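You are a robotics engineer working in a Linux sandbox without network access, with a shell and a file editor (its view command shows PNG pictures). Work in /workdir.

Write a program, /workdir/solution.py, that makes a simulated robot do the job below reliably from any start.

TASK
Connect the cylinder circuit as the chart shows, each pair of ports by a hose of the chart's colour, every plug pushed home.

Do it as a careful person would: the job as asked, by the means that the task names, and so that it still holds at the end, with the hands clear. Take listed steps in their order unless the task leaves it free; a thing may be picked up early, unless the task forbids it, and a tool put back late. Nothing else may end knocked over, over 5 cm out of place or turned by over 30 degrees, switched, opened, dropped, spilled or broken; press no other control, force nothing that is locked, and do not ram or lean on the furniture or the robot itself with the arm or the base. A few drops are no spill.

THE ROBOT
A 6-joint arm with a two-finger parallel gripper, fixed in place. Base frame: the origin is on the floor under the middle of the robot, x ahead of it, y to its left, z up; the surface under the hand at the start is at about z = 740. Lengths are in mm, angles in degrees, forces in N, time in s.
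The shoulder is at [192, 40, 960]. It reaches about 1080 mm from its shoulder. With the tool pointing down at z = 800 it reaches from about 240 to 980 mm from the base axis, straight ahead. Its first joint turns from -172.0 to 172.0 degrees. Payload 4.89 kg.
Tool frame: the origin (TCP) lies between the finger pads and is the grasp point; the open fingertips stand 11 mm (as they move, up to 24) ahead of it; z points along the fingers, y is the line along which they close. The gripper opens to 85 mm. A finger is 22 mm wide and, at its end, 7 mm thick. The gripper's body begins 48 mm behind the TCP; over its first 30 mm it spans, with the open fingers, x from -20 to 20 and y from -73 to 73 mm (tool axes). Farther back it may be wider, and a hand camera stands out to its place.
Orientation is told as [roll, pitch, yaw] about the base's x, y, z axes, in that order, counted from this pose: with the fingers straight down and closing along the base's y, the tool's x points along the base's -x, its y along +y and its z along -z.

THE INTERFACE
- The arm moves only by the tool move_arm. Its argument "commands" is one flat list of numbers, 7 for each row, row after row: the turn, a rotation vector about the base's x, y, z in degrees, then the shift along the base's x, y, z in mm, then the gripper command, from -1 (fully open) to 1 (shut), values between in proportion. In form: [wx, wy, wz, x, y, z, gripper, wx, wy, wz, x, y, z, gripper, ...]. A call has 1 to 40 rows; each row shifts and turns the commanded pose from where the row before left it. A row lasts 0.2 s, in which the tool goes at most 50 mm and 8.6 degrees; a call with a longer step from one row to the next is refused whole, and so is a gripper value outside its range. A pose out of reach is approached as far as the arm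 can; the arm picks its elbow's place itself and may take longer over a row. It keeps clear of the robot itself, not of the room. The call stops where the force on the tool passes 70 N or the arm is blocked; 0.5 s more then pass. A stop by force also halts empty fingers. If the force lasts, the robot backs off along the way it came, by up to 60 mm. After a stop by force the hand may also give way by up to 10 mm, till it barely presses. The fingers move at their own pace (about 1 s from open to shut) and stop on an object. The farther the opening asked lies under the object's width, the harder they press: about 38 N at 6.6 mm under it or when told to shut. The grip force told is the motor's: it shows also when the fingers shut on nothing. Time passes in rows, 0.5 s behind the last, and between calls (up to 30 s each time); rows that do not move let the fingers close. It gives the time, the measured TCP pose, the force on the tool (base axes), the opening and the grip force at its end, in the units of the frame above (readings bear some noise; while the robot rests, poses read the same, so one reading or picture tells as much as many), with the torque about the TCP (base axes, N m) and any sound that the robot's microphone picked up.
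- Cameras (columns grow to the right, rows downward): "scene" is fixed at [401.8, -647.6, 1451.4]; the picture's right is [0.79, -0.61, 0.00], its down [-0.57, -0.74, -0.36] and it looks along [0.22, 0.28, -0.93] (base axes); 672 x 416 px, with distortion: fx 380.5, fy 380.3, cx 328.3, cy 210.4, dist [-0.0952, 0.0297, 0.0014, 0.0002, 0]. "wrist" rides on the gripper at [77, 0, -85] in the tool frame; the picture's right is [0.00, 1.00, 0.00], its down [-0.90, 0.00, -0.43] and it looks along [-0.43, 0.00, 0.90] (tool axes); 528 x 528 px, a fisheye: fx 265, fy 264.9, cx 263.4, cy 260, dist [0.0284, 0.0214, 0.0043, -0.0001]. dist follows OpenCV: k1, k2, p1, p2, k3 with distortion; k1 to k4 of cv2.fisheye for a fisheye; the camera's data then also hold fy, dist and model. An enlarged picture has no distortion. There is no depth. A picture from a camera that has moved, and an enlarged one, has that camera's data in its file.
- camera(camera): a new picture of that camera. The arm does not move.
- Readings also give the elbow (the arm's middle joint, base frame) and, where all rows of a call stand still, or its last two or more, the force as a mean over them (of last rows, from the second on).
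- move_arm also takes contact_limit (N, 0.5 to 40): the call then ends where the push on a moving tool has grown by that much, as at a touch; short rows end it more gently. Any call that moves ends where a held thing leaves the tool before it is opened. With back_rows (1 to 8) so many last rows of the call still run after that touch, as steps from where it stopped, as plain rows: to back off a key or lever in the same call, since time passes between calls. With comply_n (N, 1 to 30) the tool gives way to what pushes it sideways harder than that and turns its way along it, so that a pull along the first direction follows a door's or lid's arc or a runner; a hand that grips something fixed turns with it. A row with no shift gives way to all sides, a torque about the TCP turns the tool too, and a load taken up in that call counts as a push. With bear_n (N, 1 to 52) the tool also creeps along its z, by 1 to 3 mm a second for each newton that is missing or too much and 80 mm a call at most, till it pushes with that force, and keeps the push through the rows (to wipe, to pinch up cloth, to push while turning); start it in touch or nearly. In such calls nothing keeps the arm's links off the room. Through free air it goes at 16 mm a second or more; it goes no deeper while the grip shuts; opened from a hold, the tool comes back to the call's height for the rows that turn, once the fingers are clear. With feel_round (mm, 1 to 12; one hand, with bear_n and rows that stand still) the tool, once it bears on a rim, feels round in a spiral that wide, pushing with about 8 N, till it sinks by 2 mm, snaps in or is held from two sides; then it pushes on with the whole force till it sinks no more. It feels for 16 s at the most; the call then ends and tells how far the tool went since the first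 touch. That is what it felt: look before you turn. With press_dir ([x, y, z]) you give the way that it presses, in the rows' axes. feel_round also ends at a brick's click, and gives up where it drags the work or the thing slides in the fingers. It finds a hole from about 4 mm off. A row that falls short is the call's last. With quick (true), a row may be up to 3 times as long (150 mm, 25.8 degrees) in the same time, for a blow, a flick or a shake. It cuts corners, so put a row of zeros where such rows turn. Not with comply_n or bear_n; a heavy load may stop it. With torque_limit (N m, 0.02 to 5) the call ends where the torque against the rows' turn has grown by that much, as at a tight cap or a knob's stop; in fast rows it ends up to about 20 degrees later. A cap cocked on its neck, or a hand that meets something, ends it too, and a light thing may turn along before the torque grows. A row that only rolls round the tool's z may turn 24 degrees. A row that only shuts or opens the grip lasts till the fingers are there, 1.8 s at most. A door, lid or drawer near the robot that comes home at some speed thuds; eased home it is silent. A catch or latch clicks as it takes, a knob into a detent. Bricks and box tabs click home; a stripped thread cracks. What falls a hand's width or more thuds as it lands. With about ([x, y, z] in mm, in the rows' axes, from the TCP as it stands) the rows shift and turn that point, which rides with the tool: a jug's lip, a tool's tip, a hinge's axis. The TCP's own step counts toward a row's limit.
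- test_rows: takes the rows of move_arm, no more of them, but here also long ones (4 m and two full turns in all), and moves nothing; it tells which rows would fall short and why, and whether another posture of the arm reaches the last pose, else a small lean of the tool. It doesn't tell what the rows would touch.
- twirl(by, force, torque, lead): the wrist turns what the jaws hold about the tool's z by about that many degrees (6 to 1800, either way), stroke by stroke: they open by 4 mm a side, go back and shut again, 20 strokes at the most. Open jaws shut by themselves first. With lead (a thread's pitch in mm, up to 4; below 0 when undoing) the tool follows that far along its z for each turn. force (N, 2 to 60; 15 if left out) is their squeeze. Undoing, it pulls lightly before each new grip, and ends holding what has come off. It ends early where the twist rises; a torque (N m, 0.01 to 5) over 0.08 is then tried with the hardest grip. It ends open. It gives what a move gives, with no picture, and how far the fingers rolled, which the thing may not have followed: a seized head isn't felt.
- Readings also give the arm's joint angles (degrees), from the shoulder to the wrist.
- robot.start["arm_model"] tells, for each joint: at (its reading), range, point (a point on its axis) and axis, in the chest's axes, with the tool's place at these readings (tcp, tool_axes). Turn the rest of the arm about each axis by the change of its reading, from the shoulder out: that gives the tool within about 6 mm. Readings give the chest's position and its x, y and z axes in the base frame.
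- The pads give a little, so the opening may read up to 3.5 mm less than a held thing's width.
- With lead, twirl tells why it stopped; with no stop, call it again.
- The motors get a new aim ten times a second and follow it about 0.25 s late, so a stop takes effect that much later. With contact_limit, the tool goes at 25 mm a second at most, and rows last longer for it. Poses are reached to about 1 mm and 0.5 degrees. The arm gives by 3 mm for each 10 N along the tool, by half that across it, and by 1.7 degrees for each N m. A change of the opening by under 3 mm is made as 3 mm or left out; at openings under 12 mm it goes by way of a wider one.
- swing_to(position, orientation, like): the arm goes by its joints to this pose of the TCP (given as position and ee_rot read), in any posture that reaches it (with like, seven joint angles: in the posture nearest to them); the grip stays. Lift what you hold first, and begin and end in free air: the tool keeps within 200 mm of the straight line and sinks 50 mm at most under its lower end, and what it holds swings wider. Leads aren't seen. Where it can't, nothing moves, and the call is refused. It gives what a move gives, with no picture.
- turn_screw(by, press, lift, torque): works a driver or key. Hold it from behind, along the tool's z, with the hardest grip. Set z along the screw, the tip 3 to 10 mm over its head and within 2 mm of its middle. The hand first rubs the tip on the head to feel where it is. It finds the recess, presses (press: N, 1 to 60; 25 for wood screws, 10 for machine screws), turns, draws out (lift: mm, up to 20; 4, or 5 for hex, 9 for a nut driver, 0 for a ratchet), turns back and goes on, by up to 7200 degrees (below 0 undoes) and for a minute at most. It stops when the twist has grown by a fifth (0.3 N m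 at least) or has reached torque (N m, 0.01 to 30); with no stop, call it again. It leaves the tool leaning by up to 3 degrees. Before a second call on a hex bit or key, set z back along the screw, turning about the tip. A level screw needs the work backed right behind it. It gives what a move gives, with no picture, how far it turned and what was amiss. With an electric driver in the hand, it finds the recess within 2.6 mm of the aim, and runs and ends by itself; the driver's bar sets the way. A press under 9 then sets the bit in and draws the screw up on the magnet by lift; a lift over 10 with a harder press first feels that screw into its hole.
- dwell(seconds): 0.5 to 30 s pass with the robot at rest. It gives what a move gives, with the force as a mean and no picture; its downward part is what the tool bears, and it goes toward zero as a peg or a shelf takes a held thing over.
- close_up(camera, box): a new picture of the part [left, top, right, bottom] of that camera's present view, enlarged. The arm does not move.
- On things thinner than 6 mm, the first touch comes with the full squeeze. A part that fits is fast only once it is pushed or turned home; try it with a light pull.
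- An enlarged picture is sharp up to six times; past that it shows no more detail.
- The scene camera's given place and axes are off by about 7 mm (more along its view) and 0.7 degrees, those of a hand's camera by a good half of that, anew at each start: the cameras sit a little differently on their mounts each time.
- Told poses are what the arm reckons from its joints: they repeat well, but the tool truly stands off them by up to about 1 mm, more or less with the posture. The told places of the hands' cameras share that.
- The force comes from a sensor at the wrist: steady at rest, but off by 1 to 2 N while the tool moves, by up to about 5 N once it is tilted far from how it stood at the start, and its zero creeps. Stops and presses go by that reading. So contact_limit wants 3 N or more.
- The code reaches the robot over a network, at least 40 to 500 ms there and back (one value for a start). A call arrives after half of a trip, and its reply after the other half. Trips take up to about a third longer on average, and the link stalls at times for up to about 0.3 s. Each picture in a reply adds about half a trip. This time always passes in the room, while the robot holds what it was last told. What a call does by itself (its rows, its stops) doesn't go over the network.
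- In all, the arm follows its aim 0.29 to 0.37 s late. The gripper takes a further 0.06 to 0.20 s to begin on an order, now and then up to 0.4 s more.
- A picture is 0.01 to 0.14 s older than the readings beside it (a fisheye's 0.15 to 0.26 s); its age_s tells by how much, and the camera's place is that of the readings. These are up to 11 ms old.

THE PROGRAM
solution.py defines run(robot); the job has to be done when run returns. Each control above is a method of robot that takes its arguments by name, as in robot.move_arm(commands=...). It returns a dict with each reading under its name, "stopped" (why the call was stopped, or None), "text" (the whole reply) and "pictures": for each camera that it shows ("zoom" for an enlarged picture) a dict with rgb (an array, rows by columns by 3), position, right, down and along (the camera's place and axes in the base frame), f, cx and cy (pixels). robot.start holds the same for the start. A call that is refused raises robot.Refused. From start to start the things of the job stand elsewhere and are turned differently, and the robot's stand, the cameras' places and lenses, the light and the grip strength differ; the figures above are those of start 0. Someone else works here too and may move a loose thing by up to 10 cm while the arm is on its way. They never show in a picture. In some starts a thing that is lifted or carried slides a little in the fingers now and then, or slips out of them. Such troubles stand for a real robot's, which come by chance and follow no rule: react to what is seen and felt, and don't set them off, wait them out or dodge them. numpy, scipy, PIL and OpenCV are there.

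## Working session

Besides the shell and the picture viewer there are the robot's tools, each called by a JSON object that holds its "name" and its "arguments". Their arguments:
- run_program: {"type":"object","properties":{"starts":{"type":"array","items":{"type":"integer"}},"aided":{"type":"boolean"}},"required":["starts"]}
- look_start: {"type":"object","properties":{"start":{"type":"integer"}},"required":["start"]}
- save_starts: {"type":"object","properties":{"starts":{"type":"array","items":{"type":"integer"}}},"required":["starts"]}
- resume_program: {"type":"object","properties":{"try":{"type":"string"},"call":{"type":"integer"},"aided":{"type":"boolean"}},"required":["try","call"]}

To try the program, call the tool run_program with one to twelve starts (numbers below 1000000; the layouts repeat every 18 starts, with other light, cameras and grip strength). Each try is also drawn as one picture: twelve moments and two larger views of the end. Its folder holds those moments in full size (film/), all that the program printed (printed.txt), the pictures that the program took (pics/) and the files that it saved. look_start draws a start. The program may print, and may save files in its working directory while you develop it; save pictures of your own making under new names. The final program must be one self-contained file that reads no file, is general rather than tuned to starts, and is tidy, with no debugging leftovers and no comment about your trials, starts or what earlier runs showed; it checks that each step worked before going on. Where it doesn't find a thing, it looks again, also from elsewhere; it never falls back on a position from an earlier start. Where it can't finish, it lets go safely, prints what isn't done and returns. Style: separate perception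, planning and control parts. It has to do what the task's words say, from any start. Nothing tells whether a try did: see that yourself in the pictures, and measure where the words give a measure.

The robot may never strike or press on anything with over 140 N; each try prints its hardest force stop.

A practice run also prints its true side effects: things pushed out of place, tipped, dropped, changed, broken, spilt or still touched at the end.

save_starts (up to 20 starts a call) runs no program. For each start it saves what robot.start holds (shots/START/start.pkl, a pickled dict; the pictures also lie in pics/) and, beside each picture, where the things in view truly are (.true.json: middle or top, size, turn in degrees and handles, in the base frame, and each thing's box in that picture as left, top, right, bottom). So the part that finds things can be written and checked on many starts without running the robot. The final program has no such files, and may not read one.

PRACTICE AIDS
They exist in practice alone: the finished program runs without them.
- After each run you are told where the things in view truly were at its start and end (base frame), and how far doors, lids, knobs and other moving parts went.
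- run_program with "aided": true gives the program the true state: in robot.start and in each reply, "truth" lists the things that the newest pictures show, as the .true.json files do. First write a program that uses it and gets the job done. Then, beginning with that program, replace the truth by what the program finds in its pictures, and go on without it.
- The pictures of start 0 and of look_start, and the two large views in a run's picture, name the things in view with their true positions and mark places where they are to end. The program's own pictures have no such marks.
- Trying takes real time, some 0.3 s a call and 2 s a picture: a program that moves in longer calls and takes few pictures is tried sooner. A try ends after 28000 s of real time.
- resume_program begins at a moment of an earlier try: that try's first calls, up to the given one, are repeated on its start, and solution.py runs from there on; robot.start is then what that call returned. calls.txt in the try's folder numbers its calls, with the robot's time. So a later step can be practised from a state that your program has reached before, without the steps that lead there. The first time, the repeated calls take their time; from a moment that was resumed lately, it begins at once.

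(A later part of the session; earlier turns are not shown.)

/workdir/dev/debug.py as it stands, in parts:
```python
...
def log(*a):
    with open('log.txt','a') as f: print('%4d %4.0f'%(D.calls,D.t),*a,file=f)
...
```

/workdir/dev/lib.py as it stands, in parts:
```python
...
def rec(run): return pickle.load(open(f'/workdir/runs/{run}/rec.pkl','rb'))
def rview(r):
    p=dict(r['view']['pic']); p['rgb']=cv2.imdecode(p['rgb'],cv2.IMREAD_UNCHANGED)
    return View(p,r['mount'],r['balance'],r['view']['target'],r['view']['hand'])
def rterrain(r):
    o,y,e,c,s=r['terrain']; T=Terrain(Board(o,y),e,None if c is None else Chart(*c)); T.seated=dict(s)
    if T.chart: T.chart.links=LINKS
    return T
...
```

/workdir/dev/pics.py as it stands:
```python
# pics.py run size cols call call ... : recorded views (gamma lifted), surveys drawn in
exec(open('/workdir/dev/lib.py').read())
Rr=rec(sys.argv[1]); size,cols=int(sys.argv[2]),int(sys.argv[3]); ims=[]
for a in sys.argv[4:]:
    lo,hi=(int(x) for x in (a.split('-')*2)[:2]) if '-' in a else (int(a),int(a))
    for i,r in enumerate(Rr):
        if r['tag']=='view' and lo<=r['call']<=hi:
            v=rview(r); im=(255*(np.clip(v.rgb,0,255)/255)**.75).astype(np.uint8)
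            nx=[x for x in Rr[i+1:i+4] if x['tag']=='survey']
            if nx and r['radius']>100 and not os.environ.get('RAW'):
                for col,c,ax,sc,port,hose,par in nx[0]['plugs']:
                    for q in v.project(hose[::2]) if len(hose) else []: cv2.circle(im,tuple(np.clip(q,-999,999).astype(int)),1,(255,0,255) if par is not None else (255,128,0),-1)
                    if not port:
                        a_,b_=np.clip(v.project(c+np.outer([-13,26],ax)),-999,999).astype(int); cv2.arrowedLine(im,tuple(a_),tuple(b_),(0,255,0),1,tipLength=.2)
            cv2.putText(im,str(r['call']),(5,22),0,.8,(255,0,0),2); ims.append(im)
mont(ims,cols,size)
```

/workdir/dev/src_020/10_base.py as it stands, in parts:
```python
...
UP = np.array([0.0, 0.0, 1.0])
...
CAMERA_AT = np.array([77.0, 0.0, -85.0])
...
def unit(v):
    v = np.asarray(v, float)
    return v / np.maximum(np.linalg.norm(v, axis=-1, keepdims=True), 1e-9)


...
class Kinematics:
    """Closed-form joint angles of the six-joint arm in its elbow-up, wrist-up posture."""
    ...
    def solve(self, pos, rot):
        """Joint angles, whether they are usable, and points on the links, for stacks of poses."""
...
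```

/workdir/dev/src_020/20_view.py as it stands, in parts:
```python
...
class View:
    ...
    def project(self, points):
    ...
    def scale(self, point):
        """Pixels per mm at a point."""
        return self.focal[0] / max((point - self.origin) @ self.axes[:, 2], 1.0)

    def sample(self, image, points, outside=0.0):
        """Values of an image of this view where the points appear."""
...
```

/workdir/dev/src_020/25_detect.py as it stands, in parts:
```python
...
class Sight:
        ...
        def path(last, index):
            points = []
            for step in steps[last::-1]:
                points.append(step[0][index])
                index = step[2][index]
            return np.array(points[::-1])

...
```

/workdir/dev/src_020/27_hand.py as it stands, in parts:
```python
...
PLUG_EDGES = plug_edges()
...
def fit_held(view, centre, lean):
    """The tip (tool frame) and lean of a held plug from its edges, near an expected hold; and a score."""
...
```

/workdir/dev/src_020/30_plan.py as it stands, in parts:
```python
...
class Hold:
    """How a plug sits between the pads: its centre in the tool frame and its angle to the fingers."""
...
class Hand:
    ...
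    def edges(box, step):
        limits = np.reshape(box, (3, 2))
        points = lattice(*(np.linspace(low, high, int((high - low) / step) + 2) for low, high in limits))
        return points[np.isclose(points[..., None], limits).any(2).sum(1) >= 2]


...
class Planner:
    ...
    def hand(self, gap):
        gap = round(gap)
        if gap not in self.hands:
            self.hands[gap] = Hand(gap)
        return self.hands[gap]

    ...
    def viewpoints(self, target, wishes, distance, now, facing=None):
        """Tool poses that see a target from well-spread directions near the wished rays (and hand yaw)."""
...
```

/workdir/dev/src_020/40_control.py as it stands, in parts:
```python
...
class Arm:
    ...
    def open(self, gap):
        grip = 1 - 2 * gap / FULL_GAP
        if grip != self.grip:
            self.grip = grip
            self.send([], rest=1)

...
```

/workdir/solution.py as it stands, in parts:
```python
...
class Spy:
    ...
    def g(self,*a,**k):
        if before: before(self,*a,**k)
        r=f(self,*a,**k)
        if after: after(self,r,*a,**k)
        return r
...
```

View /workdir/dev/o.png

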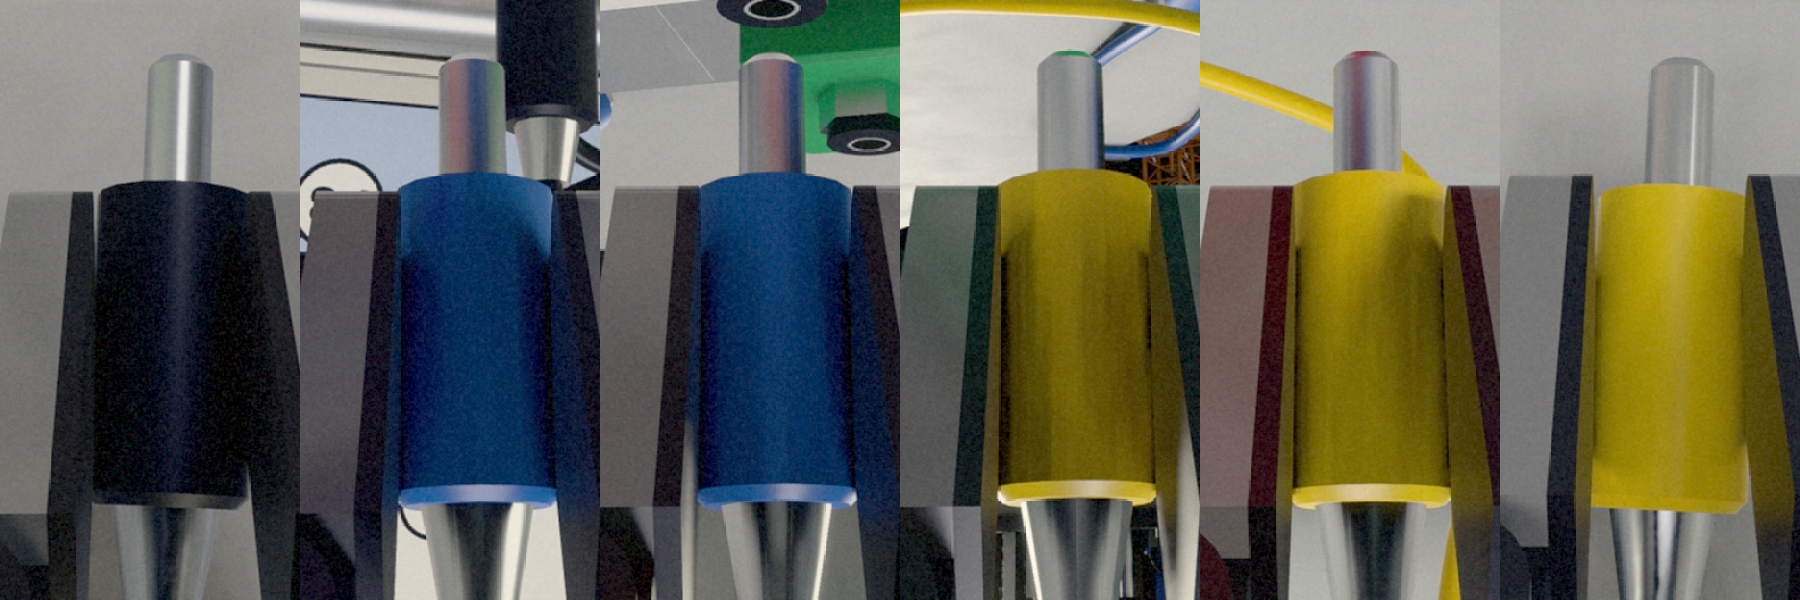

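```bash
cd /workdir && cat > dev/t_held3.py <<'E'
# t_held3.py VARIANT: in-hand fit on the recorded pictures, from the hold as taken
exec(open('/workdir/dev/lib.py').read())
var=sys.argv[1]; sel=sys.argv[2:] 
if var!='base': exec(open(f'/workdir/dev/v_{var}.py').read())
H=pickle.load(open('/workdir/dev/held.pkl','rb')); res={}; t0=time.time()
for r in H:
    if sel and r['run'][-2:] not in sel or r['n']>1: continue
    v=rview(r); h=Hold(**r['taken']); tip,lean,s=fit_held(v,h.centre,h.lean); d=tip-h.tip
    res[r['run'][-2:],r['call']]=(r['n'],lean-h.lean,d@h.axis,d@h.side,d[1],s,v.project(v.hand[0]+v.hand[1]@(h.centre-21*h.axis+2.5*h.side))[1],v.project(v.hand[0]+v.hand[1]@h.tip)[1])
pickle.dump(res,open(f'/workdir/dev/held_{var}.pkl','wb'))
print(var,'%.2fs each'%((time.time()-t0)/len(res)))
mad=lambda x:1.48*np.median(np.abs(x-np.median(x)))
for s in sorted({k[0] for k in res}):
    a=np.array([v for k,v in res.items() if k[0]==s]); print(s,len(a),'lean %5.2f mad %.2f sd %.2f | side %5.2f mad %.2f sd %.2f | s %.2f min %.2f | rear y %.0f tip y %.0f'%(np.median(a[:,1]),mad(a[:,1]),a[:,1].std(),np.median(a[:,3]),mad(a[:,3]),a[:,3].std(),a[:,5].mean(),a[:,5].min(),np.median(a[:,6]),np.median(a[:,7])))
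E
cat > dev/v_nan.py <<'E'
def edge_score(view, centres, axes, blur, edges=PLUG_EDGES):
    if ("smooth", blur) not in view.cache:
        view.cache["smooth", blur] = cv2.GaussianBlur(np.sqrt(view.rgb + 6), (0, 0), blur * view.scale(view.target))
    across = unit(np.cross(axes, view.origin - centres))
    frames = np.stack([axes, np.cross(across, axes), across], 1)
    inner, outer = (view.sample(view.cache["smooth", blur], centres[:, None] + (edges[:, 0] + shift) @ frames, np.nan)
                    for shift in (-blur * edges[:, 1], blur * edges[:, 1]))
    step = np.nan_to_num(np.linalg.norm(inner - outer, axis=2))
    return np.mean(step / (step + 1.4), 1)
E
export OMP_NUM_THREADS=1; python3 dev/t_held3.py base 60 64 63 59 66 47 70 43 > dev/a.txt & python3 dev/t_held3.py nan 60 64 63 59 66 47 70 43 > dev/b.txt; wait; cat dev/a.txt dev/b.txt
```

```text
base 0.37s each
43 28 lean  0.35 mad 0.51 sd 0.51 | side -0.03 mad 0.38 sd 0.46 | s 0.55 min 0.47 | rear y 479 tip y 55
47 29 lean  0.60 mad 0.51 sd 3.05 | side  0.09 mad 0.68 sd 1.09 | s 0.56 min 0.32 | rear y 455 tip y 65
59 28 lean  0.30 mad 0.74 sd 1.12 | side  0.04 mad 0.63 sd 0.99 | s 0.57 min 0.52 | rear y 466 tip y 58
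60 35 lean  2.33 mad 2.14 sd 3.01 | side -0.70 mad 1.39 sd 1.87 | s 0.56 min 0.46 | rear y 532 tip y 52
63 28 lean  0.69 mad 1.24 sd 1.20 | side  0.35 mad 0.77 sd 0.83 | s 0.56 min 0.51 | rear y 487 tip y 72
64 28 lean  0.61 mad 0.66 sd 2.23 | side  0.34 mad 0.77 sd 1.55 | s 0.55 min 0.47 | rear y 514 tip y 67
66 30 lean  0.55 mad 0.97 sd 1.23 | side  0.27 mad 0.91 sd 0.89 | s 0.58 min 0.50 | rear y 468 tip y 55
70 28 lean  0.18 mad 0.52 sd 0.47 | side  0.08 mad 0.34 sd 0.40 | s 0.58 min 0.52 | rear y 489 tip y 72
nan 0.37s each
43 28 lean  0.35 mad 0.51 sd 0.51 | side -0.03 mad 0.38 sd 0.46 | s 0.55 min 0.47 | rear y 479 tip y 55
47 29 lean  0.60 mad 0.51 sd 1.66 | side  0.09 mad 0.68 sd 1.31 | s 0.56 min 0.30 | rear y 455 tip y 65
59 28 lean  0.30 mad 0.74 sd 1.12 | side  0.04 mad 0.63 sd 0.99 | s 0.57 min 0.52 | rear y 466 tip y 58
60 35 lean  0.92 mad 0.90 sd 1.42 | side  0.01 mad 0.74 sd 1.06 | s 0.51 min 0.41 | rear y 532 tip y 52
63 28 lean  0.69 mad 1.24 sd 1.20 | side  0.35 mad 0.77 sd 0.83 | s 0.56 min 0.51 | rear y 487 tip y 72
64 28 lean  0.48 mad 0.53 sd 2.24 | side  0.38 mad 0.78 sd 1.56 | s 0.55 min 0.47 | rear y 514 tip y 67
66 30 lean  0.55 mad 0.97 sd 1.23 | side  0.27 mad 0.91 sd 0.89 | s 0.58 min 0.50 | rear y 468 tip y 55
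70 28 lean  0.18 mad 0.52 sd 0.47 | side  0.08 mad 0.34 sd 0.40 | s 0.58 min 0.52 | rear y 489 tip y 72
```

```bash
cd /workdir && cat > dev/v_dense.py <<'E'
K=int(os.environ.get('K',3)); KS=float(os.environ.get('KS',1.4)); MUL=int(os.environ.get('MUL',1))
def plug_edges():
    rims = [(26, 2.0, 50, 6), (25, 3.0, 50, 4), (13, 7.0, 60, 10), (-12, 7.0, 45, 2), (-13, 4.5, 60, 10),
            (-21, 2.5, 50, 8)]
    points = []
    for along, radius, spread, count in rims:
        angles = np.radians(np.linspace(-spread, spread, count*K*MUL))
        points += [(along, radius * np.cos(a), radius * np.sin(a), 1, 0, 0) for a in angles]
    for (first, last), radii, count in (((14.5, 24.5), (3, 3), 6), ((-11, 12), (7, 7), 6), ((-14, -20), (4.3, 3.2), 3)):
        for side in (-1,1):
            points += [(along, radius ** 2 / 125, side * radius, 0, 0, 1) for along, radius in np.linspace((first, radii[0]), (last, radii[1]), count*K*MUL)]
    return np.array(points).reshape(-1, 2, 3)
PLUG_EDGES=plug_edges()
def edge_score(view, centres, axes, blur, edges=PLUG_EDGES):
    if ("smooth", blur) not in view.cache:
        view.cache["smooth", blur] = cv2.GaussianBlur(np.sqrt(view.rgb + 6), (0, 0), blur * view.scale(view.target))
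    across = unit(np.cross(axes, view.origin - centres))
    frames = np.stack([axes, np.cross(across, axes), across], 1)
    inner, outer = (view.sample(view.cache["smooth", blur], centres[:, None] + (edges[:, 0] + shift) @ frames, np.nan)
                    for shift in (-blur * edges[:, 1], blur * edges[:, 1]))
    step = np.linalg.norm(np.nan_to_num(inner - outer).reshape(len(centres),-1,K,3).mean(2), axis=2)
    return np.mean(step / (step + KS), 1)
E
export OMP_NUM_THREADS=1; K=3 python3 dev/t_held3.py dense 60 64 63 59 66 47 70 43 > dev/a.txt & K=3 KS=0.7 python3 dev/t_held3.py dense 60 64 63 59 66 47 70 43 > dev/b.txt; wait; cut -c1-90 dev/a.txt dev/b.txt
```

```text
dense 1.31s each
43 28 lean  0.26 mad 0.30 sd 0.39 | side -0.07 mad 0.30 sd 0.41 | s 0.56 min 0.48 | rear y
47 29 lean  0.59 mad 0.70 sd 2.19 | side  0.26 mad 0.67 sd 1.87 | s 0.57 min 0.34 | rear y
59 28 lean  0.23 mad 0.78 sd 1.09 | side  0.14 mad 0.54 sd 1.01 | s 0.58 min 0.52 | rear y
60 35 lean  0.69 mad 0.71 sd 1.50 | side  0.02 mad 0.93 sd 1.34 | s 0.51 min 0.40 | rear y
63 28 lean  0.56 mad 1.01 sd 1.02 | side  0.28 mad 0.66 sd 0.78 | s 0.56 min 0.51 | rear y
64 28 lean  0.50 mad 0.54 sd 2.23 | side  0.39 mad 0.77 sd 1.54 | s 0.55 min 0.47 | rear y
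66 30 lean  0.52 mad 0.81 sd 1.22 | side  0.17 mad 0.70 sd 0.87 | s 0.59 min 0.49 | rear y
70 28 lean  0.14 mad 0.51 sd 0.48 | side  0.06 mad 0.32 sd 0.41 | s 0.58 min 0.52 | rear y
dense 1.35s each
43 28 lean  0.21 mad 0.31 sd 0.45 | side -0.06 mad 0.36 sd 0.41 | s 0.69 min 0.60 | rear y
47 29 lean  0.60 mad 0.72 sd 1.96 | side  0.14 mad 0.60 sd 1.65 | s 0.69 min 0.45 | rear y
59 28 lean  0.19 mad 0.71 sd 1.14 | side  0.10 mad 0.53 sd 1.02 | s 0.70 min 0.66 | rear y
60 35 lean  1.22 mad 1.26 sd 1.55 | side -0.13 mad 1.09 sd 1.57 | s 0.62 min 0.53 | rear y
63 28 lean  0.47 mad 1.06 sd 0.99 | side  0.26 mad 0.63 sd 0.78 | s 0.69 min 0.65 | rear y
64 28 lean  0.49 mad 0.65 sd 2.24 | side  0.35 mad 0.74 sd 1.56 | s 0.68 min 0.59 | rear y
66 30 lean  0.58 mad 0.84 sd 1.24 | side  0.16 mad 0.71 sd 0.89 | s 0.71 min 0.62 | rear y
70 28 lean  0.19 mad 0.48 sd 0.48 | side  0.10 mad 0.28 sd 0.40 | s 0.70 min 0.64 | rear y
```

```bash
cd /workdir && dev/lg 021_start63 228 325 200 | grep -vE "held|fit"; echo; dev/lg 021_start67 1 125 200 | grep -vE "held|fit"; echo; dev/lg 021_start67 372 470 200 | grep -vE "held|fit"; grep -h "held up" -B2 runs/021_start63/log.txt | cut -c1-220 | head -20
```

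```text
228 review: unseen [] LOST []
228 loops 4-A n53 top52| 2-B n60 top56|P2- 1 n62 top54
228 ===== ('green 2', 'valve 14', 'yellow')
234 survey [-281 -66 -39] yel[-235 -48 -40 ] h23 e0 s0.75|yel[-246 -5 -39] h21 e0 s0.74
242 take lean 70 back 1 gap 27 cost 0 rpy [-0 19 -110]
249 PUT DOWN at [-259 39 -40]
258 survey [-281 -19 -30] yel[-245 0 -40] h-5 e7 s0.72 L0.92|yel[-259 40 -40] h35 e-1 s0.71 L0.92
266 take lean 70 back 0 gap 27 cost 0 rpy [0 17 81]
273 PUT DOWN at [-279 120 -39]
282 survey [-273 58 -31] yel[-279 120 -40] h70 e0 s0.76 L0.91|yel[-238 8 -39] h-28 e7 s0.73 L0.91
290 take lean 90 back 0 gap 27 cost 0 rpy [0 -0 115]
297 PUT DOWN at [-299 160 -39]
306 survey [-278 89 -31] yel[-238 10 -40] h-33 e2 s0.76 L0.91|yel[-299 160 -40] h74 e0 s0.71 L0.91
314 take lean 35 back 0 gap 27 cost 0 rpy [0 55 12]
319 LAY valve 14 spot [-285 75 -38] phi 164 side -35 rows 67 top 383
325 push valve 14 h -35 from [-0 -1] 

14 board Board(origin=array([575.5, -503.8, 788]), yaw=np.float64(-135.12167483102724)) [-0 4 -0 -0 0 0] [-192 -0]
18 chart 7 [-11 238 -48]
24 survey [-300 40 -45] blu[-306 -136 -40] h-15 e-1 s0.81 L0.91|blu[-295 -94 -40] h-15 e-2 s0.79 L0.91|blu[-256 41 -40] h-15 e-1 s0.74 L0.88|blu[-244 83 -40] h-16 e4 s0.72 L0.88|yel[-255 -48 -40] h-11
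30 survey [300 40 -45] blu[252 -43 -40] h176 e-1 s0.75 L0.71|blu[249 -87 -40] h174 e4 s0.75 L0.71|yel[298 24 -40 ] h153 e0 s0.73 L0.94|yel[295 -8 -39] h-168 e7 s0.71 L0.94|bla[270 141 -41] h177 e0 s0.
30 ===== ('valve 4', 'A', 'black')
36 survey [-376 148 -44] bla[-311 167 -42] h-1 e-1 s0.65 L0.93|bla[-314 123 -42] h-2 e0 s0.63 L0.93
43 take lean 90 back 0 gap 27 cost 2 rpy [-7 -0 41]
50 STOP  4 stopped in row 5 [0.4, 0.0, 0]
50 PUT DOWN at [-240 160 -36]
58 survey [-288 141 -29] bla[-241 158 -42 ] h46 e0 s0.61 L0.91|bla[-229 133 -40] h48 e-3 s0.58 L0.91
65 take lean 70 back 0 gap 21 cost 2 rpy [-7 13 89]
72 PUT DOWN at [-379 180 -39]
80 survey [-317 159 -30] bla[-257 149 -42] h36 e-2 s0.70 L0.88|bla[-379 180 -43 ] h112 e0 s0.57 L0.88
87 take lean 110 back 1 gap 27 cost 1 rpy [-0 -20 -21]
94 PUT DOWN at [-339 180 -39]
102 survey [-306 156 -30] bla[-257 151 -42] h34 e2 s0.67 L0.91|bla[-339 181 -41] h110 e-12 s0.57 L0.91
111 take lean 40 back 0 gap 27 cost 0 rpy [0 50 77]
116 LAY valve 4 spot [-185 208 -38] phi 135 side -44 rows 84 top 463
121 push valve 4 h -44 from [3 -1] 

373 review: unseen [] LOST []
373 loops 4-A n62 top59| 2-B n58 top55|P2- 1 n64 top57| 2-14 n59 top61
373 ===== ('red 2', 'valve 12', 'yellow')
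379 survey [356 -2 -41] yel[298 23 -40] h153 e-1 s0.80 L0.95|yel[295 -9 -39] h-168 e14 s0.79 L0.95
387 take lean 70 back 1 gap 27 cost 1 rpy [0 20 17]
394 PUT DOWN at [260 99 -39]
403 survey [286 49 -31] yel[259 100 -40] h143 e0 s0.77 L0.95|yel[269 -3 -40] h-132 e0 s0.76 L0.95
411 take lean 70 back 0 gap 27 cost 0 rpy [-0 20 -171]
418 PUT DOWN at [259 139 -39]
427 survey [272 73 -29] yel[258 139 -40] h130 e-3 s0.80 L0.93|yel[264 -2 -41] h-124 e-1 s0.75 L0.93
435 take lean 90 back 0 gap 27 cost 0 rpy [-0 0 -79]
443 PUT DOWN at [300 0 -39]
451 survey [286 61 -30] yel[295 0 -40] h-78 e-4 s0.74 L0.94|yel[204 149 -39] h148 e3 s0.74 L0.94
459 take lean 35 back 0 gap 27 cost 0 rpy [-0 53 -168]
464 LAY valve 12 spot [285 74 -38] phi 15 side -144 rows 71 top 384
470 push valve 12 h -144 from [-1 -0] 
 367  983 ===== ('red 2', 'valve 12', 'yellow')
 373  995 survey [314.4   2.  -44.4] yel[256.6 -32.8 -41.2] h-168 e1 s0.75 L0.92|yel[248.2  10.4 -41.1] h-168 e-1 s0.75 L0.92
 377 1015 SETBACK the arm was held up
--
 394 1062       [ -0.2   0.3 -13. ] [-1.3  0.3  8.3] 13.9 
 403 1083 survey [272.4   0.6 -20. ] yel[351.5  32.7 -41.1] h-23 e4 s0.70 L0.93>red 2
 405 1100 SETBACK the arm was held up
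--
 507 1392 loops  4-A n11 top64| 2-B n61 top60|P2- 1 n61 top55| 2-14 n60 top59| 2-12 n60 top72|P1- 1 n62 top54
 507 1392 ===== ('P3', 'red 1', 'blue')
 509 1423 SETBACK the arm was held up
 513 1430 survey [ 296.5 -103.   -44.1] blu[ 239.  -134.2  -37.9] h-166 e-15 s0.83 L0.85|blu[232.3 -91.2 -37.3] h-168 e-17 s0.82 L0.85
 517 1449 SETBACK the arm was held up
--
 536 1508       [  0.4   0.4 -13.1] [1.5 0.6 8. ] 13.9 
 545 1530 survey [268.6  -0.7 -20. ] blu[358.8 -17.5 -42.1] h-12 e0 s0.70 L0.88>red 1
 547 1547 SETBACK the arm was held up
```

```bash
cd /workdir && python3 dev/pics.py 021_start63 400 4 232 256 280 304; cp dev/o.png dev/o1.png; python3 dev/pics.py 021_start67 400 4 34 56 78 100 377 401 425 449; python3 -c "
import cv2,numpy as np
a,b=cv2.imread('/workdir/dev/o1.png'),cv2.imread('/workdir/dev/o.png'); print(a.shape,b.shape); cv2.imwrite('/workdir/dev/o.png',np.vstack([a,b]))"
```

```text
(400, 1600, 3) (800, 1600, 3)
```

View /workdir/dev/o.png

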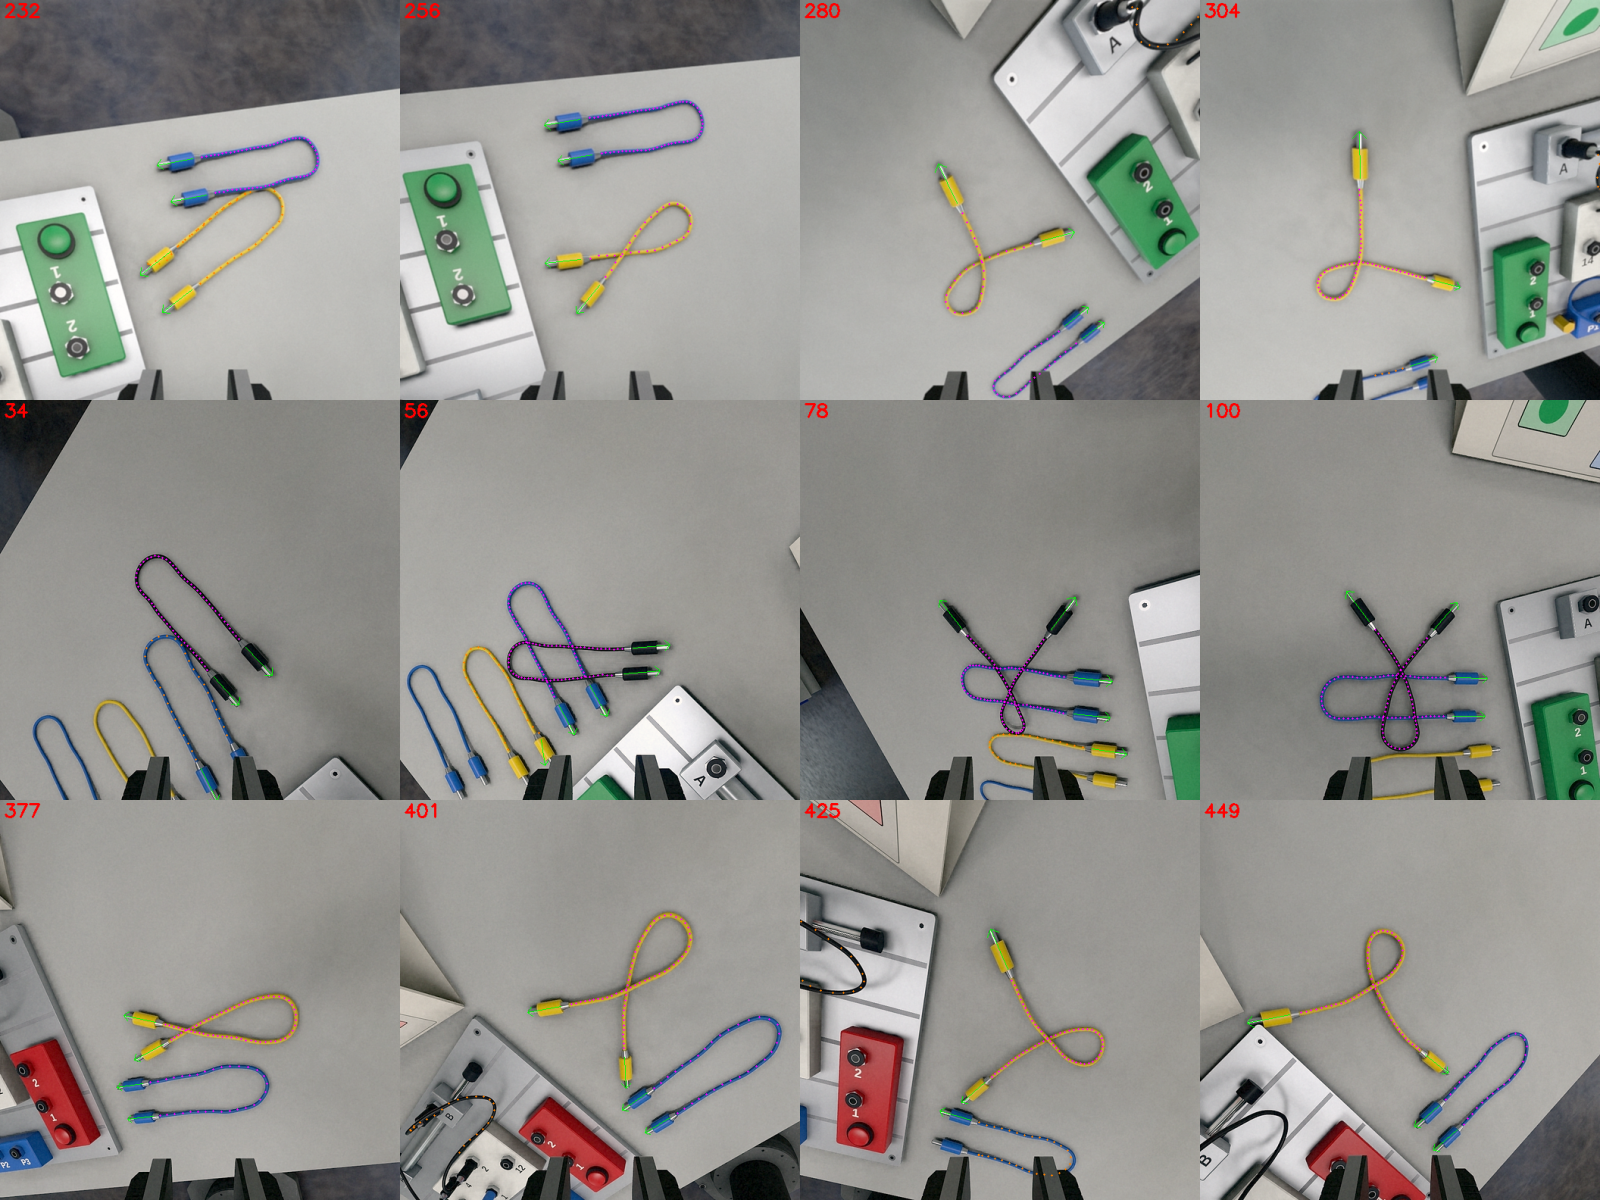

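```bash
cd /workdir && grep -n -B1 "held up" runs/019*/log.txt runs/021*/log.txt | grep -v "^--" | cut -c1-200 | grep -v SETBACK | head -8; sed -n 372,380p runs/021_start63/calls.txt; cat > dev/t_held_up.py <<'E'
exec(open('/workdir/dev/lib.py').read())
import re
for run in sorted(os.path.basename(p) for p in glob.glob('/workdir/runs/019*')+glob.glob('/workdir/runs/021*')):
    calls=[int(l.split()[0]) for l in open(f'/workdir/runs/{run}/log.txt') if 'held up' in l]
    if not calls: continue
    R=[r for r in rec(run) if r['tag']=='view']; st=pickle.load(open('/workdir/shots/%d/start.pkl'%(int(run[-2:])%18),'rb')); K=Kinematics(st)
    for c in calls:
        a=[r for r in R if r['call']<c][-1]; b=[r for r in R if r['call']>c][0]
        print(run,c,'prev',a['call'],a['radius'],'next',b['call'],b['radius'],'target-base',(b['view']['target']-K.base).round(),'q prev',K.solve(*a['view']['hand'][:2])[0].round(),'q next',K.solve(*b['view']['hand'][:2])[0].round())
E
python3 dev/t_held_up.py
```

```text
runs/019_start36/log.txt-214- 513 1379 survey [ 325.4 -105.8  -44.1] blu[ 262.3 -127.7  -41.2] h178 e3 s0.79 L0.90|blu[263.5 -83.8 -41.2] h178 e0 s0.78 L0.90
runs/019_start42/log.txt-223- 536 1404 survey [ 282.1 -103.4  -44.2] blu[ 231.3 -146.8  -41.7] h-159 e0 s0.81 L0.88|blu[ 216.5 -105.4  -41.6] h-160 e-2 s0.80 L0.88
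runs/019_start46/log.txt-252- 596 1541 survey [ 338.3 -108.4  -43.4] blu[ 280.9 -139.   -40.5] h-172 e-1 s0.80 L0.88|blu[275.4 -95.5 -40.4] h-172 e-3 s0.79 L0.88
runs/019_start53/log.txt-211- 493 1268 survey [326.7 -79.8 -44.1] blu[ 273.7 -118.3  -41.2] h-164 e0 s0.81 L0.89|blu[262.  -75.9 -41.1] h-164 e-1 s0.80 L0.89
runs/021_start54/log.txt-207- 494 1259 survey [ 325.4 -105.5  -44.1] blu[ 262.9 -127.4  -41.4] h179 e1 s0.79 L0.89|blu[264.3 -83.5 -41.1] h178 e0 s0.77 L0.89
runs/021_start56/log.txt-196- 450 1270 survey [330.  -76.5 -43.7] blu[ 274.5 -116.2  -41.7] h-164 e0 s0.80 L0.87|blu[263.3 -73.6 -41.4] h-164 e-2 s0.79 L0.87
runs/021_start59/log.txt-209- 496 1306 survey [ 352.2 -112.1  -44.6] blu[ 286.  -109.6  -40.5] h159 e-2 s0.79 L0.89|blu[301.6 -68.5 -40.3] h159 e-1 s0.76 L0.89
runs/021_start60/log.txt-423- 749 1764 survey [312.6 -22.8 -25.5] yel[265.4 -45.2 -40.7] h-162 e3 s0.76 L0.91|yel[368.9 -40.5 -40.2] h-22 e6 s0.72 L0.91
372 994.9 s move_arm
373 995.1 s close_up
374 1001.2 s move_arm
375 1001.3 s close_up
376 1005.0 s move_arm
377 1014.8 s move_arm
378 1018.2 s move_arm
379 1022.4 s move_arm
380 1022.6 s close_up
019_start36 517 prev 515 50 next 521 35 target-base [ 235. -456. -211.] q prev [-74.  38.  67.  76.  98.  84.] q next [-94.  35. 102.  95.  59.  30.]
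019_start42 540 prev 538 50 next 544 35 target-base [ 253. -406. -211.] q prev [-62.  39.  56.  65. 102.  68.] q next [-86.  34. 101.  91.  69.  20.]
019_start46 600 prev 598 50 next 604 35 target-base [ 217. -526. -213.] q prev [-76.  47.  52.  70. 100.  81.] q next [-93.  44.  84.  83.  64.  24.]
019_start53 497 prev 495 50 next 501 35 target-base [ 275. -422. -213.] q prev [-70.  37.  69.  76.  96.  87.] q next [-86.  38.  97.  88.  64.  23.]
021_start54 498 prev 496 50 next 502 35 target-base [ 234. -456. -212.] q prev [-74.  38.  67.  76.  98.  83.] q next [-94.  35. 102.  96.  60.  31.]
021_start56 454 prev 452 50 next 458 35 target-base [ 170. -533. -213.] q prev [-80.  45.  55.  72. 101.  78.] q next [-95.  47.  78.  76.  71.  16.]
021_start59 500 prev 498 50 next 504 35 target-base [ 219. -495. -212.] q prev [-79.  53.  44.  58.  95. 108.] q next [-100.   33.  107.  106.   51.   43.]
021_start60 751 prev 749 170 next 753 50 target-base [ 190. -561. -212.] q prev [-67.  11.  95. 111. 104.  24.] q next [-82.  68.  15.  44.  96. 106.]
021_start60 946 prev 944 50 next 950 35 target-base [ 252. -407. -212.] q prev [-62.  39.  57.  66. 102.  67.] q next [-87.  36.  99.  89.  69.  20.]
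021_start63 377 prev 375 50 next 380 35 target-base [ 240. -452. -212.] q prev [-70.  51.  49.  60. 101.  91.] q next [-91.  39.  95.  87.  64.  22.]
021_start63 405 prev 403 170 next 407 50 target-base [ 220. -565. -213.] q prev [-62.  25.  75.  88. 107.  33.] q next [-78.  61.  27.  52.  96. 137.]
021_start63 509 prev 507 185 next 511 170 target-base [ 162. -431. -216.] q prev [-27.  59.  20.  44. 111.  14.] q next [-90.  35.  66.  69.  87.  -2.]
021_start63 517 prev 515 50 next 521 35 target-base [ 216. -395. -211.] q prev [-81.  33.  77.  77.  91.  76.] q next [-93.  31. 108.  95.  67.  22.]
021_start63 547 prev 545 170 next 549 50 target-base [ 179. -535. -214.] q prev [-62.  25.  75.  88. 106.  34.] q next [-83.  59.  33.  53.  96. 106.]
021_start64 470 prev 468 50 next 474 35 target-base [ 218. -525. -213.] q prev [-76.  47.  52.  70.  99.  81.] q next [-93.  44.  83.  83.  64.  23.]
```

```bash
cd /workdir && grep -h -i -E "body|falls short" runs/019*/log.txt runs/021*/log.txt | head -3; cat > dev/t_held_up.py <<'E'
exec(open('/workdir/dev/lib.py').read())
import re
np.set_printoptions(precision=0)
good=[]
def feat(K,pos,rot):
    q,ok,links=K.solve(pos,rot); r=lambda p:np.hypot(*(p-K.base)[...,:2].T)
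    return np.r_[q,r(links[0]),links[0][2]-K.base[2],r(links[2]),links[2][2]-K.base[2],r(pos),r(pos+rot@CAMERA_AT)]
for run in sorted(os.path.basename(p) for p in glob.glob('/workdir/runs/019*')+glob.glob('/workdir/runs/021*')):
    calls=[int(l.split()[0]) for l in open(f'/workdir/runs/{run}/log.txt') if 'held up' in l]
    A=rec(run); R=[r for r in A if r['tag']=='view']; st=pickle.load(open('/workdir/shots/%d/start.pkl'%(int(run[-2:])%18),'rb')); K=Kinematics(st)
    good+=[feat(K,*r['view']['hand'][:2]) for r in R]
    for c in calls:
        a=[r for r in R if r['call']<c][-1]
        if a['radius']!=50: continue
        s=[r for r in A if r['tag']=='survey' and r['call']<c][-1]; z=[r for r in R if r['call']<=s['call']][-1]
        col,cen,ax=min(s['plugs'],key=lambda p:np.linalg.norm(p[1]-a['view']['target']))[:3]; across=np.cross(UP,unit(ax*(1,1,0)))
        P=Planner(K,rterrain(a)); ps=P.viewpoints(cen,[across-UP,-across-UP],300,z['view']['hand'][:2])
        print(run,c,feat(K,*ps[1]),'first ok',np.linalg.norm(ps[0][0]-a['view']['hand'][0])<5)
good=np.array(good); print(len(good)); print('smallest wrist radius'); print(good[np.argsort(good[:,6])[:8]]); print('largest q3'); print(good[np.argsort(-good[:,2])[:8]]); print(K.limits, K.base)
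E
python3 dev/t_held_up.py
```

```text
019_start36 517 [-114.   -8.  142.  137.   52.  -29.  347.  153.  258.  148.  435.  330.] first ok True
019_start42 540 [-111.   -7.  136.  121.   54.  -59.  379.  161.  288.  175.  428.  339.] first ok True
019_start46 600 [-113.    3.  133.  140.   52.  -27.  418.  153.  325.  145.  499.  395.] first ok True
019_start53 497 [-111.    1.  132.  121.   51.  -33.  416.  134.  325.  156.  455.  360.] first ok True
021_start54 498 [-114.   -8.  142.  137.   52.  -29.  348.  153.  259.  148.  436.  330.] first ok True
021_start56 454 [-117.   17.  112.  111.   52.  -41.  540.  134.  448.  163.  545.  462.] first ok True
021_start59 500 [-114.   -9.  150.  159.   54.    5.  305.  145.  224.  114.  434.  333.] first ok True
021_start60 946 [-111.   -7.  136.  121.   54.  -59.  379.  160.  288.  174.  427.  338.] first ok True
021_start63 377 [-114.   -9.  143.  138.   52.  -28.  344.  154.  255.  147.  434.  328.] first ok True
021_start63 517 [-124.  -23.  148.  121.   52.  -41.  287.  157.  204.  164.  371.  265.] first ok True
021_start64 470 [-112.    3.  133.  140.   52.  -26.  418.  153.  325.  145.  499.  395.] first ok True
4307
smallest wrist radius
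[[-107.  -22.  147.   85.   51.   27.  273.  104.  210.  169.  307.  285.]
 [ -84.   -6.  151.  181.   82.   34.  296.  162.  226.  103.  438.  360.]
 [ -68.  -19.  145.  148.   86.   -8.  302.  214.  223.  175.  394.  294.]
 [ -94.   -6.  150.  178.   76.   25.  302.  162.  231.  106.  447.  358.]
 [ -93.   -5.  150.  179.   77.   27.  304.  161.  233.  104.  448.  361.]
 [ -68.  -19.  144.  148.   87.   -7.  304.  215.  225.  176.  396.  295.]
 [ -92.   -5.  149.  179.   77.   27.  307.  161.  236.  104.  451.  364.]
 [ -92.   -4.  149.  179.   77.   27.  308.  161.  236.  104.  452.  365.]]
largest q3
[[-29.  14. 152. 201. 109.  24. 311.  92. 241.  34. 418. 336.]
 [-29.  14. 152. 201. 109.  24. 311.  92. 241.  34. 418. 336.]
 [-84.  -6. 151. 181.  82.  34. 296. 162. 226. 103. 438. 360.]
 [-94.  -6. 150. 178.  76.  25. 302. 162. 231. 106. 447. 358.]
 [-93.  -5. 150. 179.  77.  27. 304. 161. 233. 104. 448. 361.]
 [-96. -11. 149. 155.  55.  -7. 308. 153. 225. 125. 430. 324.]
 [-92.  -5. 149. 179.  77.  27. 307. 161. 236. 104. 451. 364.]
 [-92.  -4. 149. 179.  77.  27. 308. 161. 236. 104. 452. 365.]]
[[-170.  170.]
 [ -95.  112.]
 [   2.  164.]
 [ -66.  273.]
 [-170.  170.]
 [-175.  175.]] [ 60.  -0. 960.]
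```

```bash
cd /workdir && cat >> dev/t_held_up.py <<'E'
print('smallest q1'); g=good[np.argsort(good[:,0])]; print(g[:25]); print('largest q1',good[:,0].max())
E
python3 dev/t_held_up.py | sed -n '/smallest q1/,$p'; cat runs/020_start53/printed.txt | head -20; cat runs/020_start53/solution.py
```

```text
smallest q1
[[-113.    6.  129.  141.   53.  -25.  440.  154.  347.  144.  520.  417.]
 [-112.   -2.  115.  110.   68.    4.  467.  266.  372.  272.  488.  412.]
 [-112.    9.  102.  109.   68.    4.  550.  268.  454.  274.  567.  490.]
 [-111.   15.  125.  160.   55.    9.  472.  145.  383.  111.  586.  482.]
 [-110.   12.  120.  120.   50.  -31.  498.  135.  405.  155.  528.  436.]
 [-110.   -4.  117.  111.   68.    5.  449.  265.  355.  270.  476.  399.]
 [-110.   -4.  117.  110.   68.    6.  450.  267.  356.  272.  477.  401.]
 [-110.    8.  127.  142.   52.  -24.  454.  153.  360.  142.  535.  431.]
 [-109.    9.  126.  143.   53.  -21.  462.  155.  368.  141.  547.  442.]
 [-108.   -2.  116.  112.   68.    8.  463.  266.  368.  269.  491.  415.]
 [-108.    7.  106.  111.   68.    8.  528.  267.  432.  270.  551.  475.]
 [-108.    7.  106.  111.   68.    8.  528.  266.  432.  268.  552.  475.]
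 [-108.    8.  135.  165.   56.   12.  413.  144.  326.  107.  537.  435.]
 [-108.   -9.  121.  111.   68.    9.  420.  267.  326.  269.  453.  378.]
 [-107.   15.  110.  103.   57.  -60.  540.  145.  451.  183.  521.  455.]
 [-107.   -9.  121.  111.   68.    9.  419.  266.  326.  269.  451.  377.]
 [-107.  -26.  133.  105.   68.    9.  317.  268.  230.  270.  361.  292.]
 [-107.  -26.  133.  106.   68.    9.  319.  268.  232.  269.  364.  294.]
 [-107.  -22.  147.   85.   51.   27.  273.  104.  210.  169.  307.  285.]
 [-106.   12.  101.  111.   68.   10.  564.  267.  467.  269.  589.  512.]
 [-106.   -9.  122.  114.   63.   41.  415.  271.  322.  269.  467.  420.]
 [-106.   -9.  121.  114.   64.   41.  420.  272.  327.  269.  471.  424.]
 [-106.   -9.  122.  115.   63.   41.  417.  271.  324.  267.  471.  423.]
 [-106.    1.  113.  113.   68.   11.  484.  268.  389.  269.  515.  439.]
 [-106.   -9.  121.  115.   64.   41.  420.  271.  327.  268.  471.  424.]]
largest q1 15.681955635847828
t: 1278.7
position: [210.4, -439.1, 911.5]
ee_rot: [35.9, -8.3, -90.9]
wrist_force: [2.6, 0.8, 0.5]
wrist_torque: [-0.03, 0.36, -0.16]
finger_gap: 23.5
finger_force: 0.1
joint angles: [-107.9, 0.5, 0.0, 133.4, 129.7, 53.5, -21.1]
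elbow: [65.0, -6.1, 1384.9]
out of reach, approached as far as the arm can: row 14 (row 14: the arm would meet the robot's body; short by 13.0 mm and 7.0 degrees)
joints allow a turn about the tool's z of: [190.0, -150.0]
chest position: [0.2, 0.0, 960.0]
chest axes: [[1.0, 0.0, 0.0], [0.0, 1.0, 0.0], [0.0, 0.0, 1.0]]
[211.3, -439.2, 911.4] [35.8, -8.2, -90.9] [-107.7, 0.6, 0.0, 133.3, 129.8, 53.6, -20.9]
def run(robot):
    print(robot.start['text'][:700])
    r=robot.dwell(seconds=2); print(r['position'],r['ee_rot'],r['joint angles'])
```

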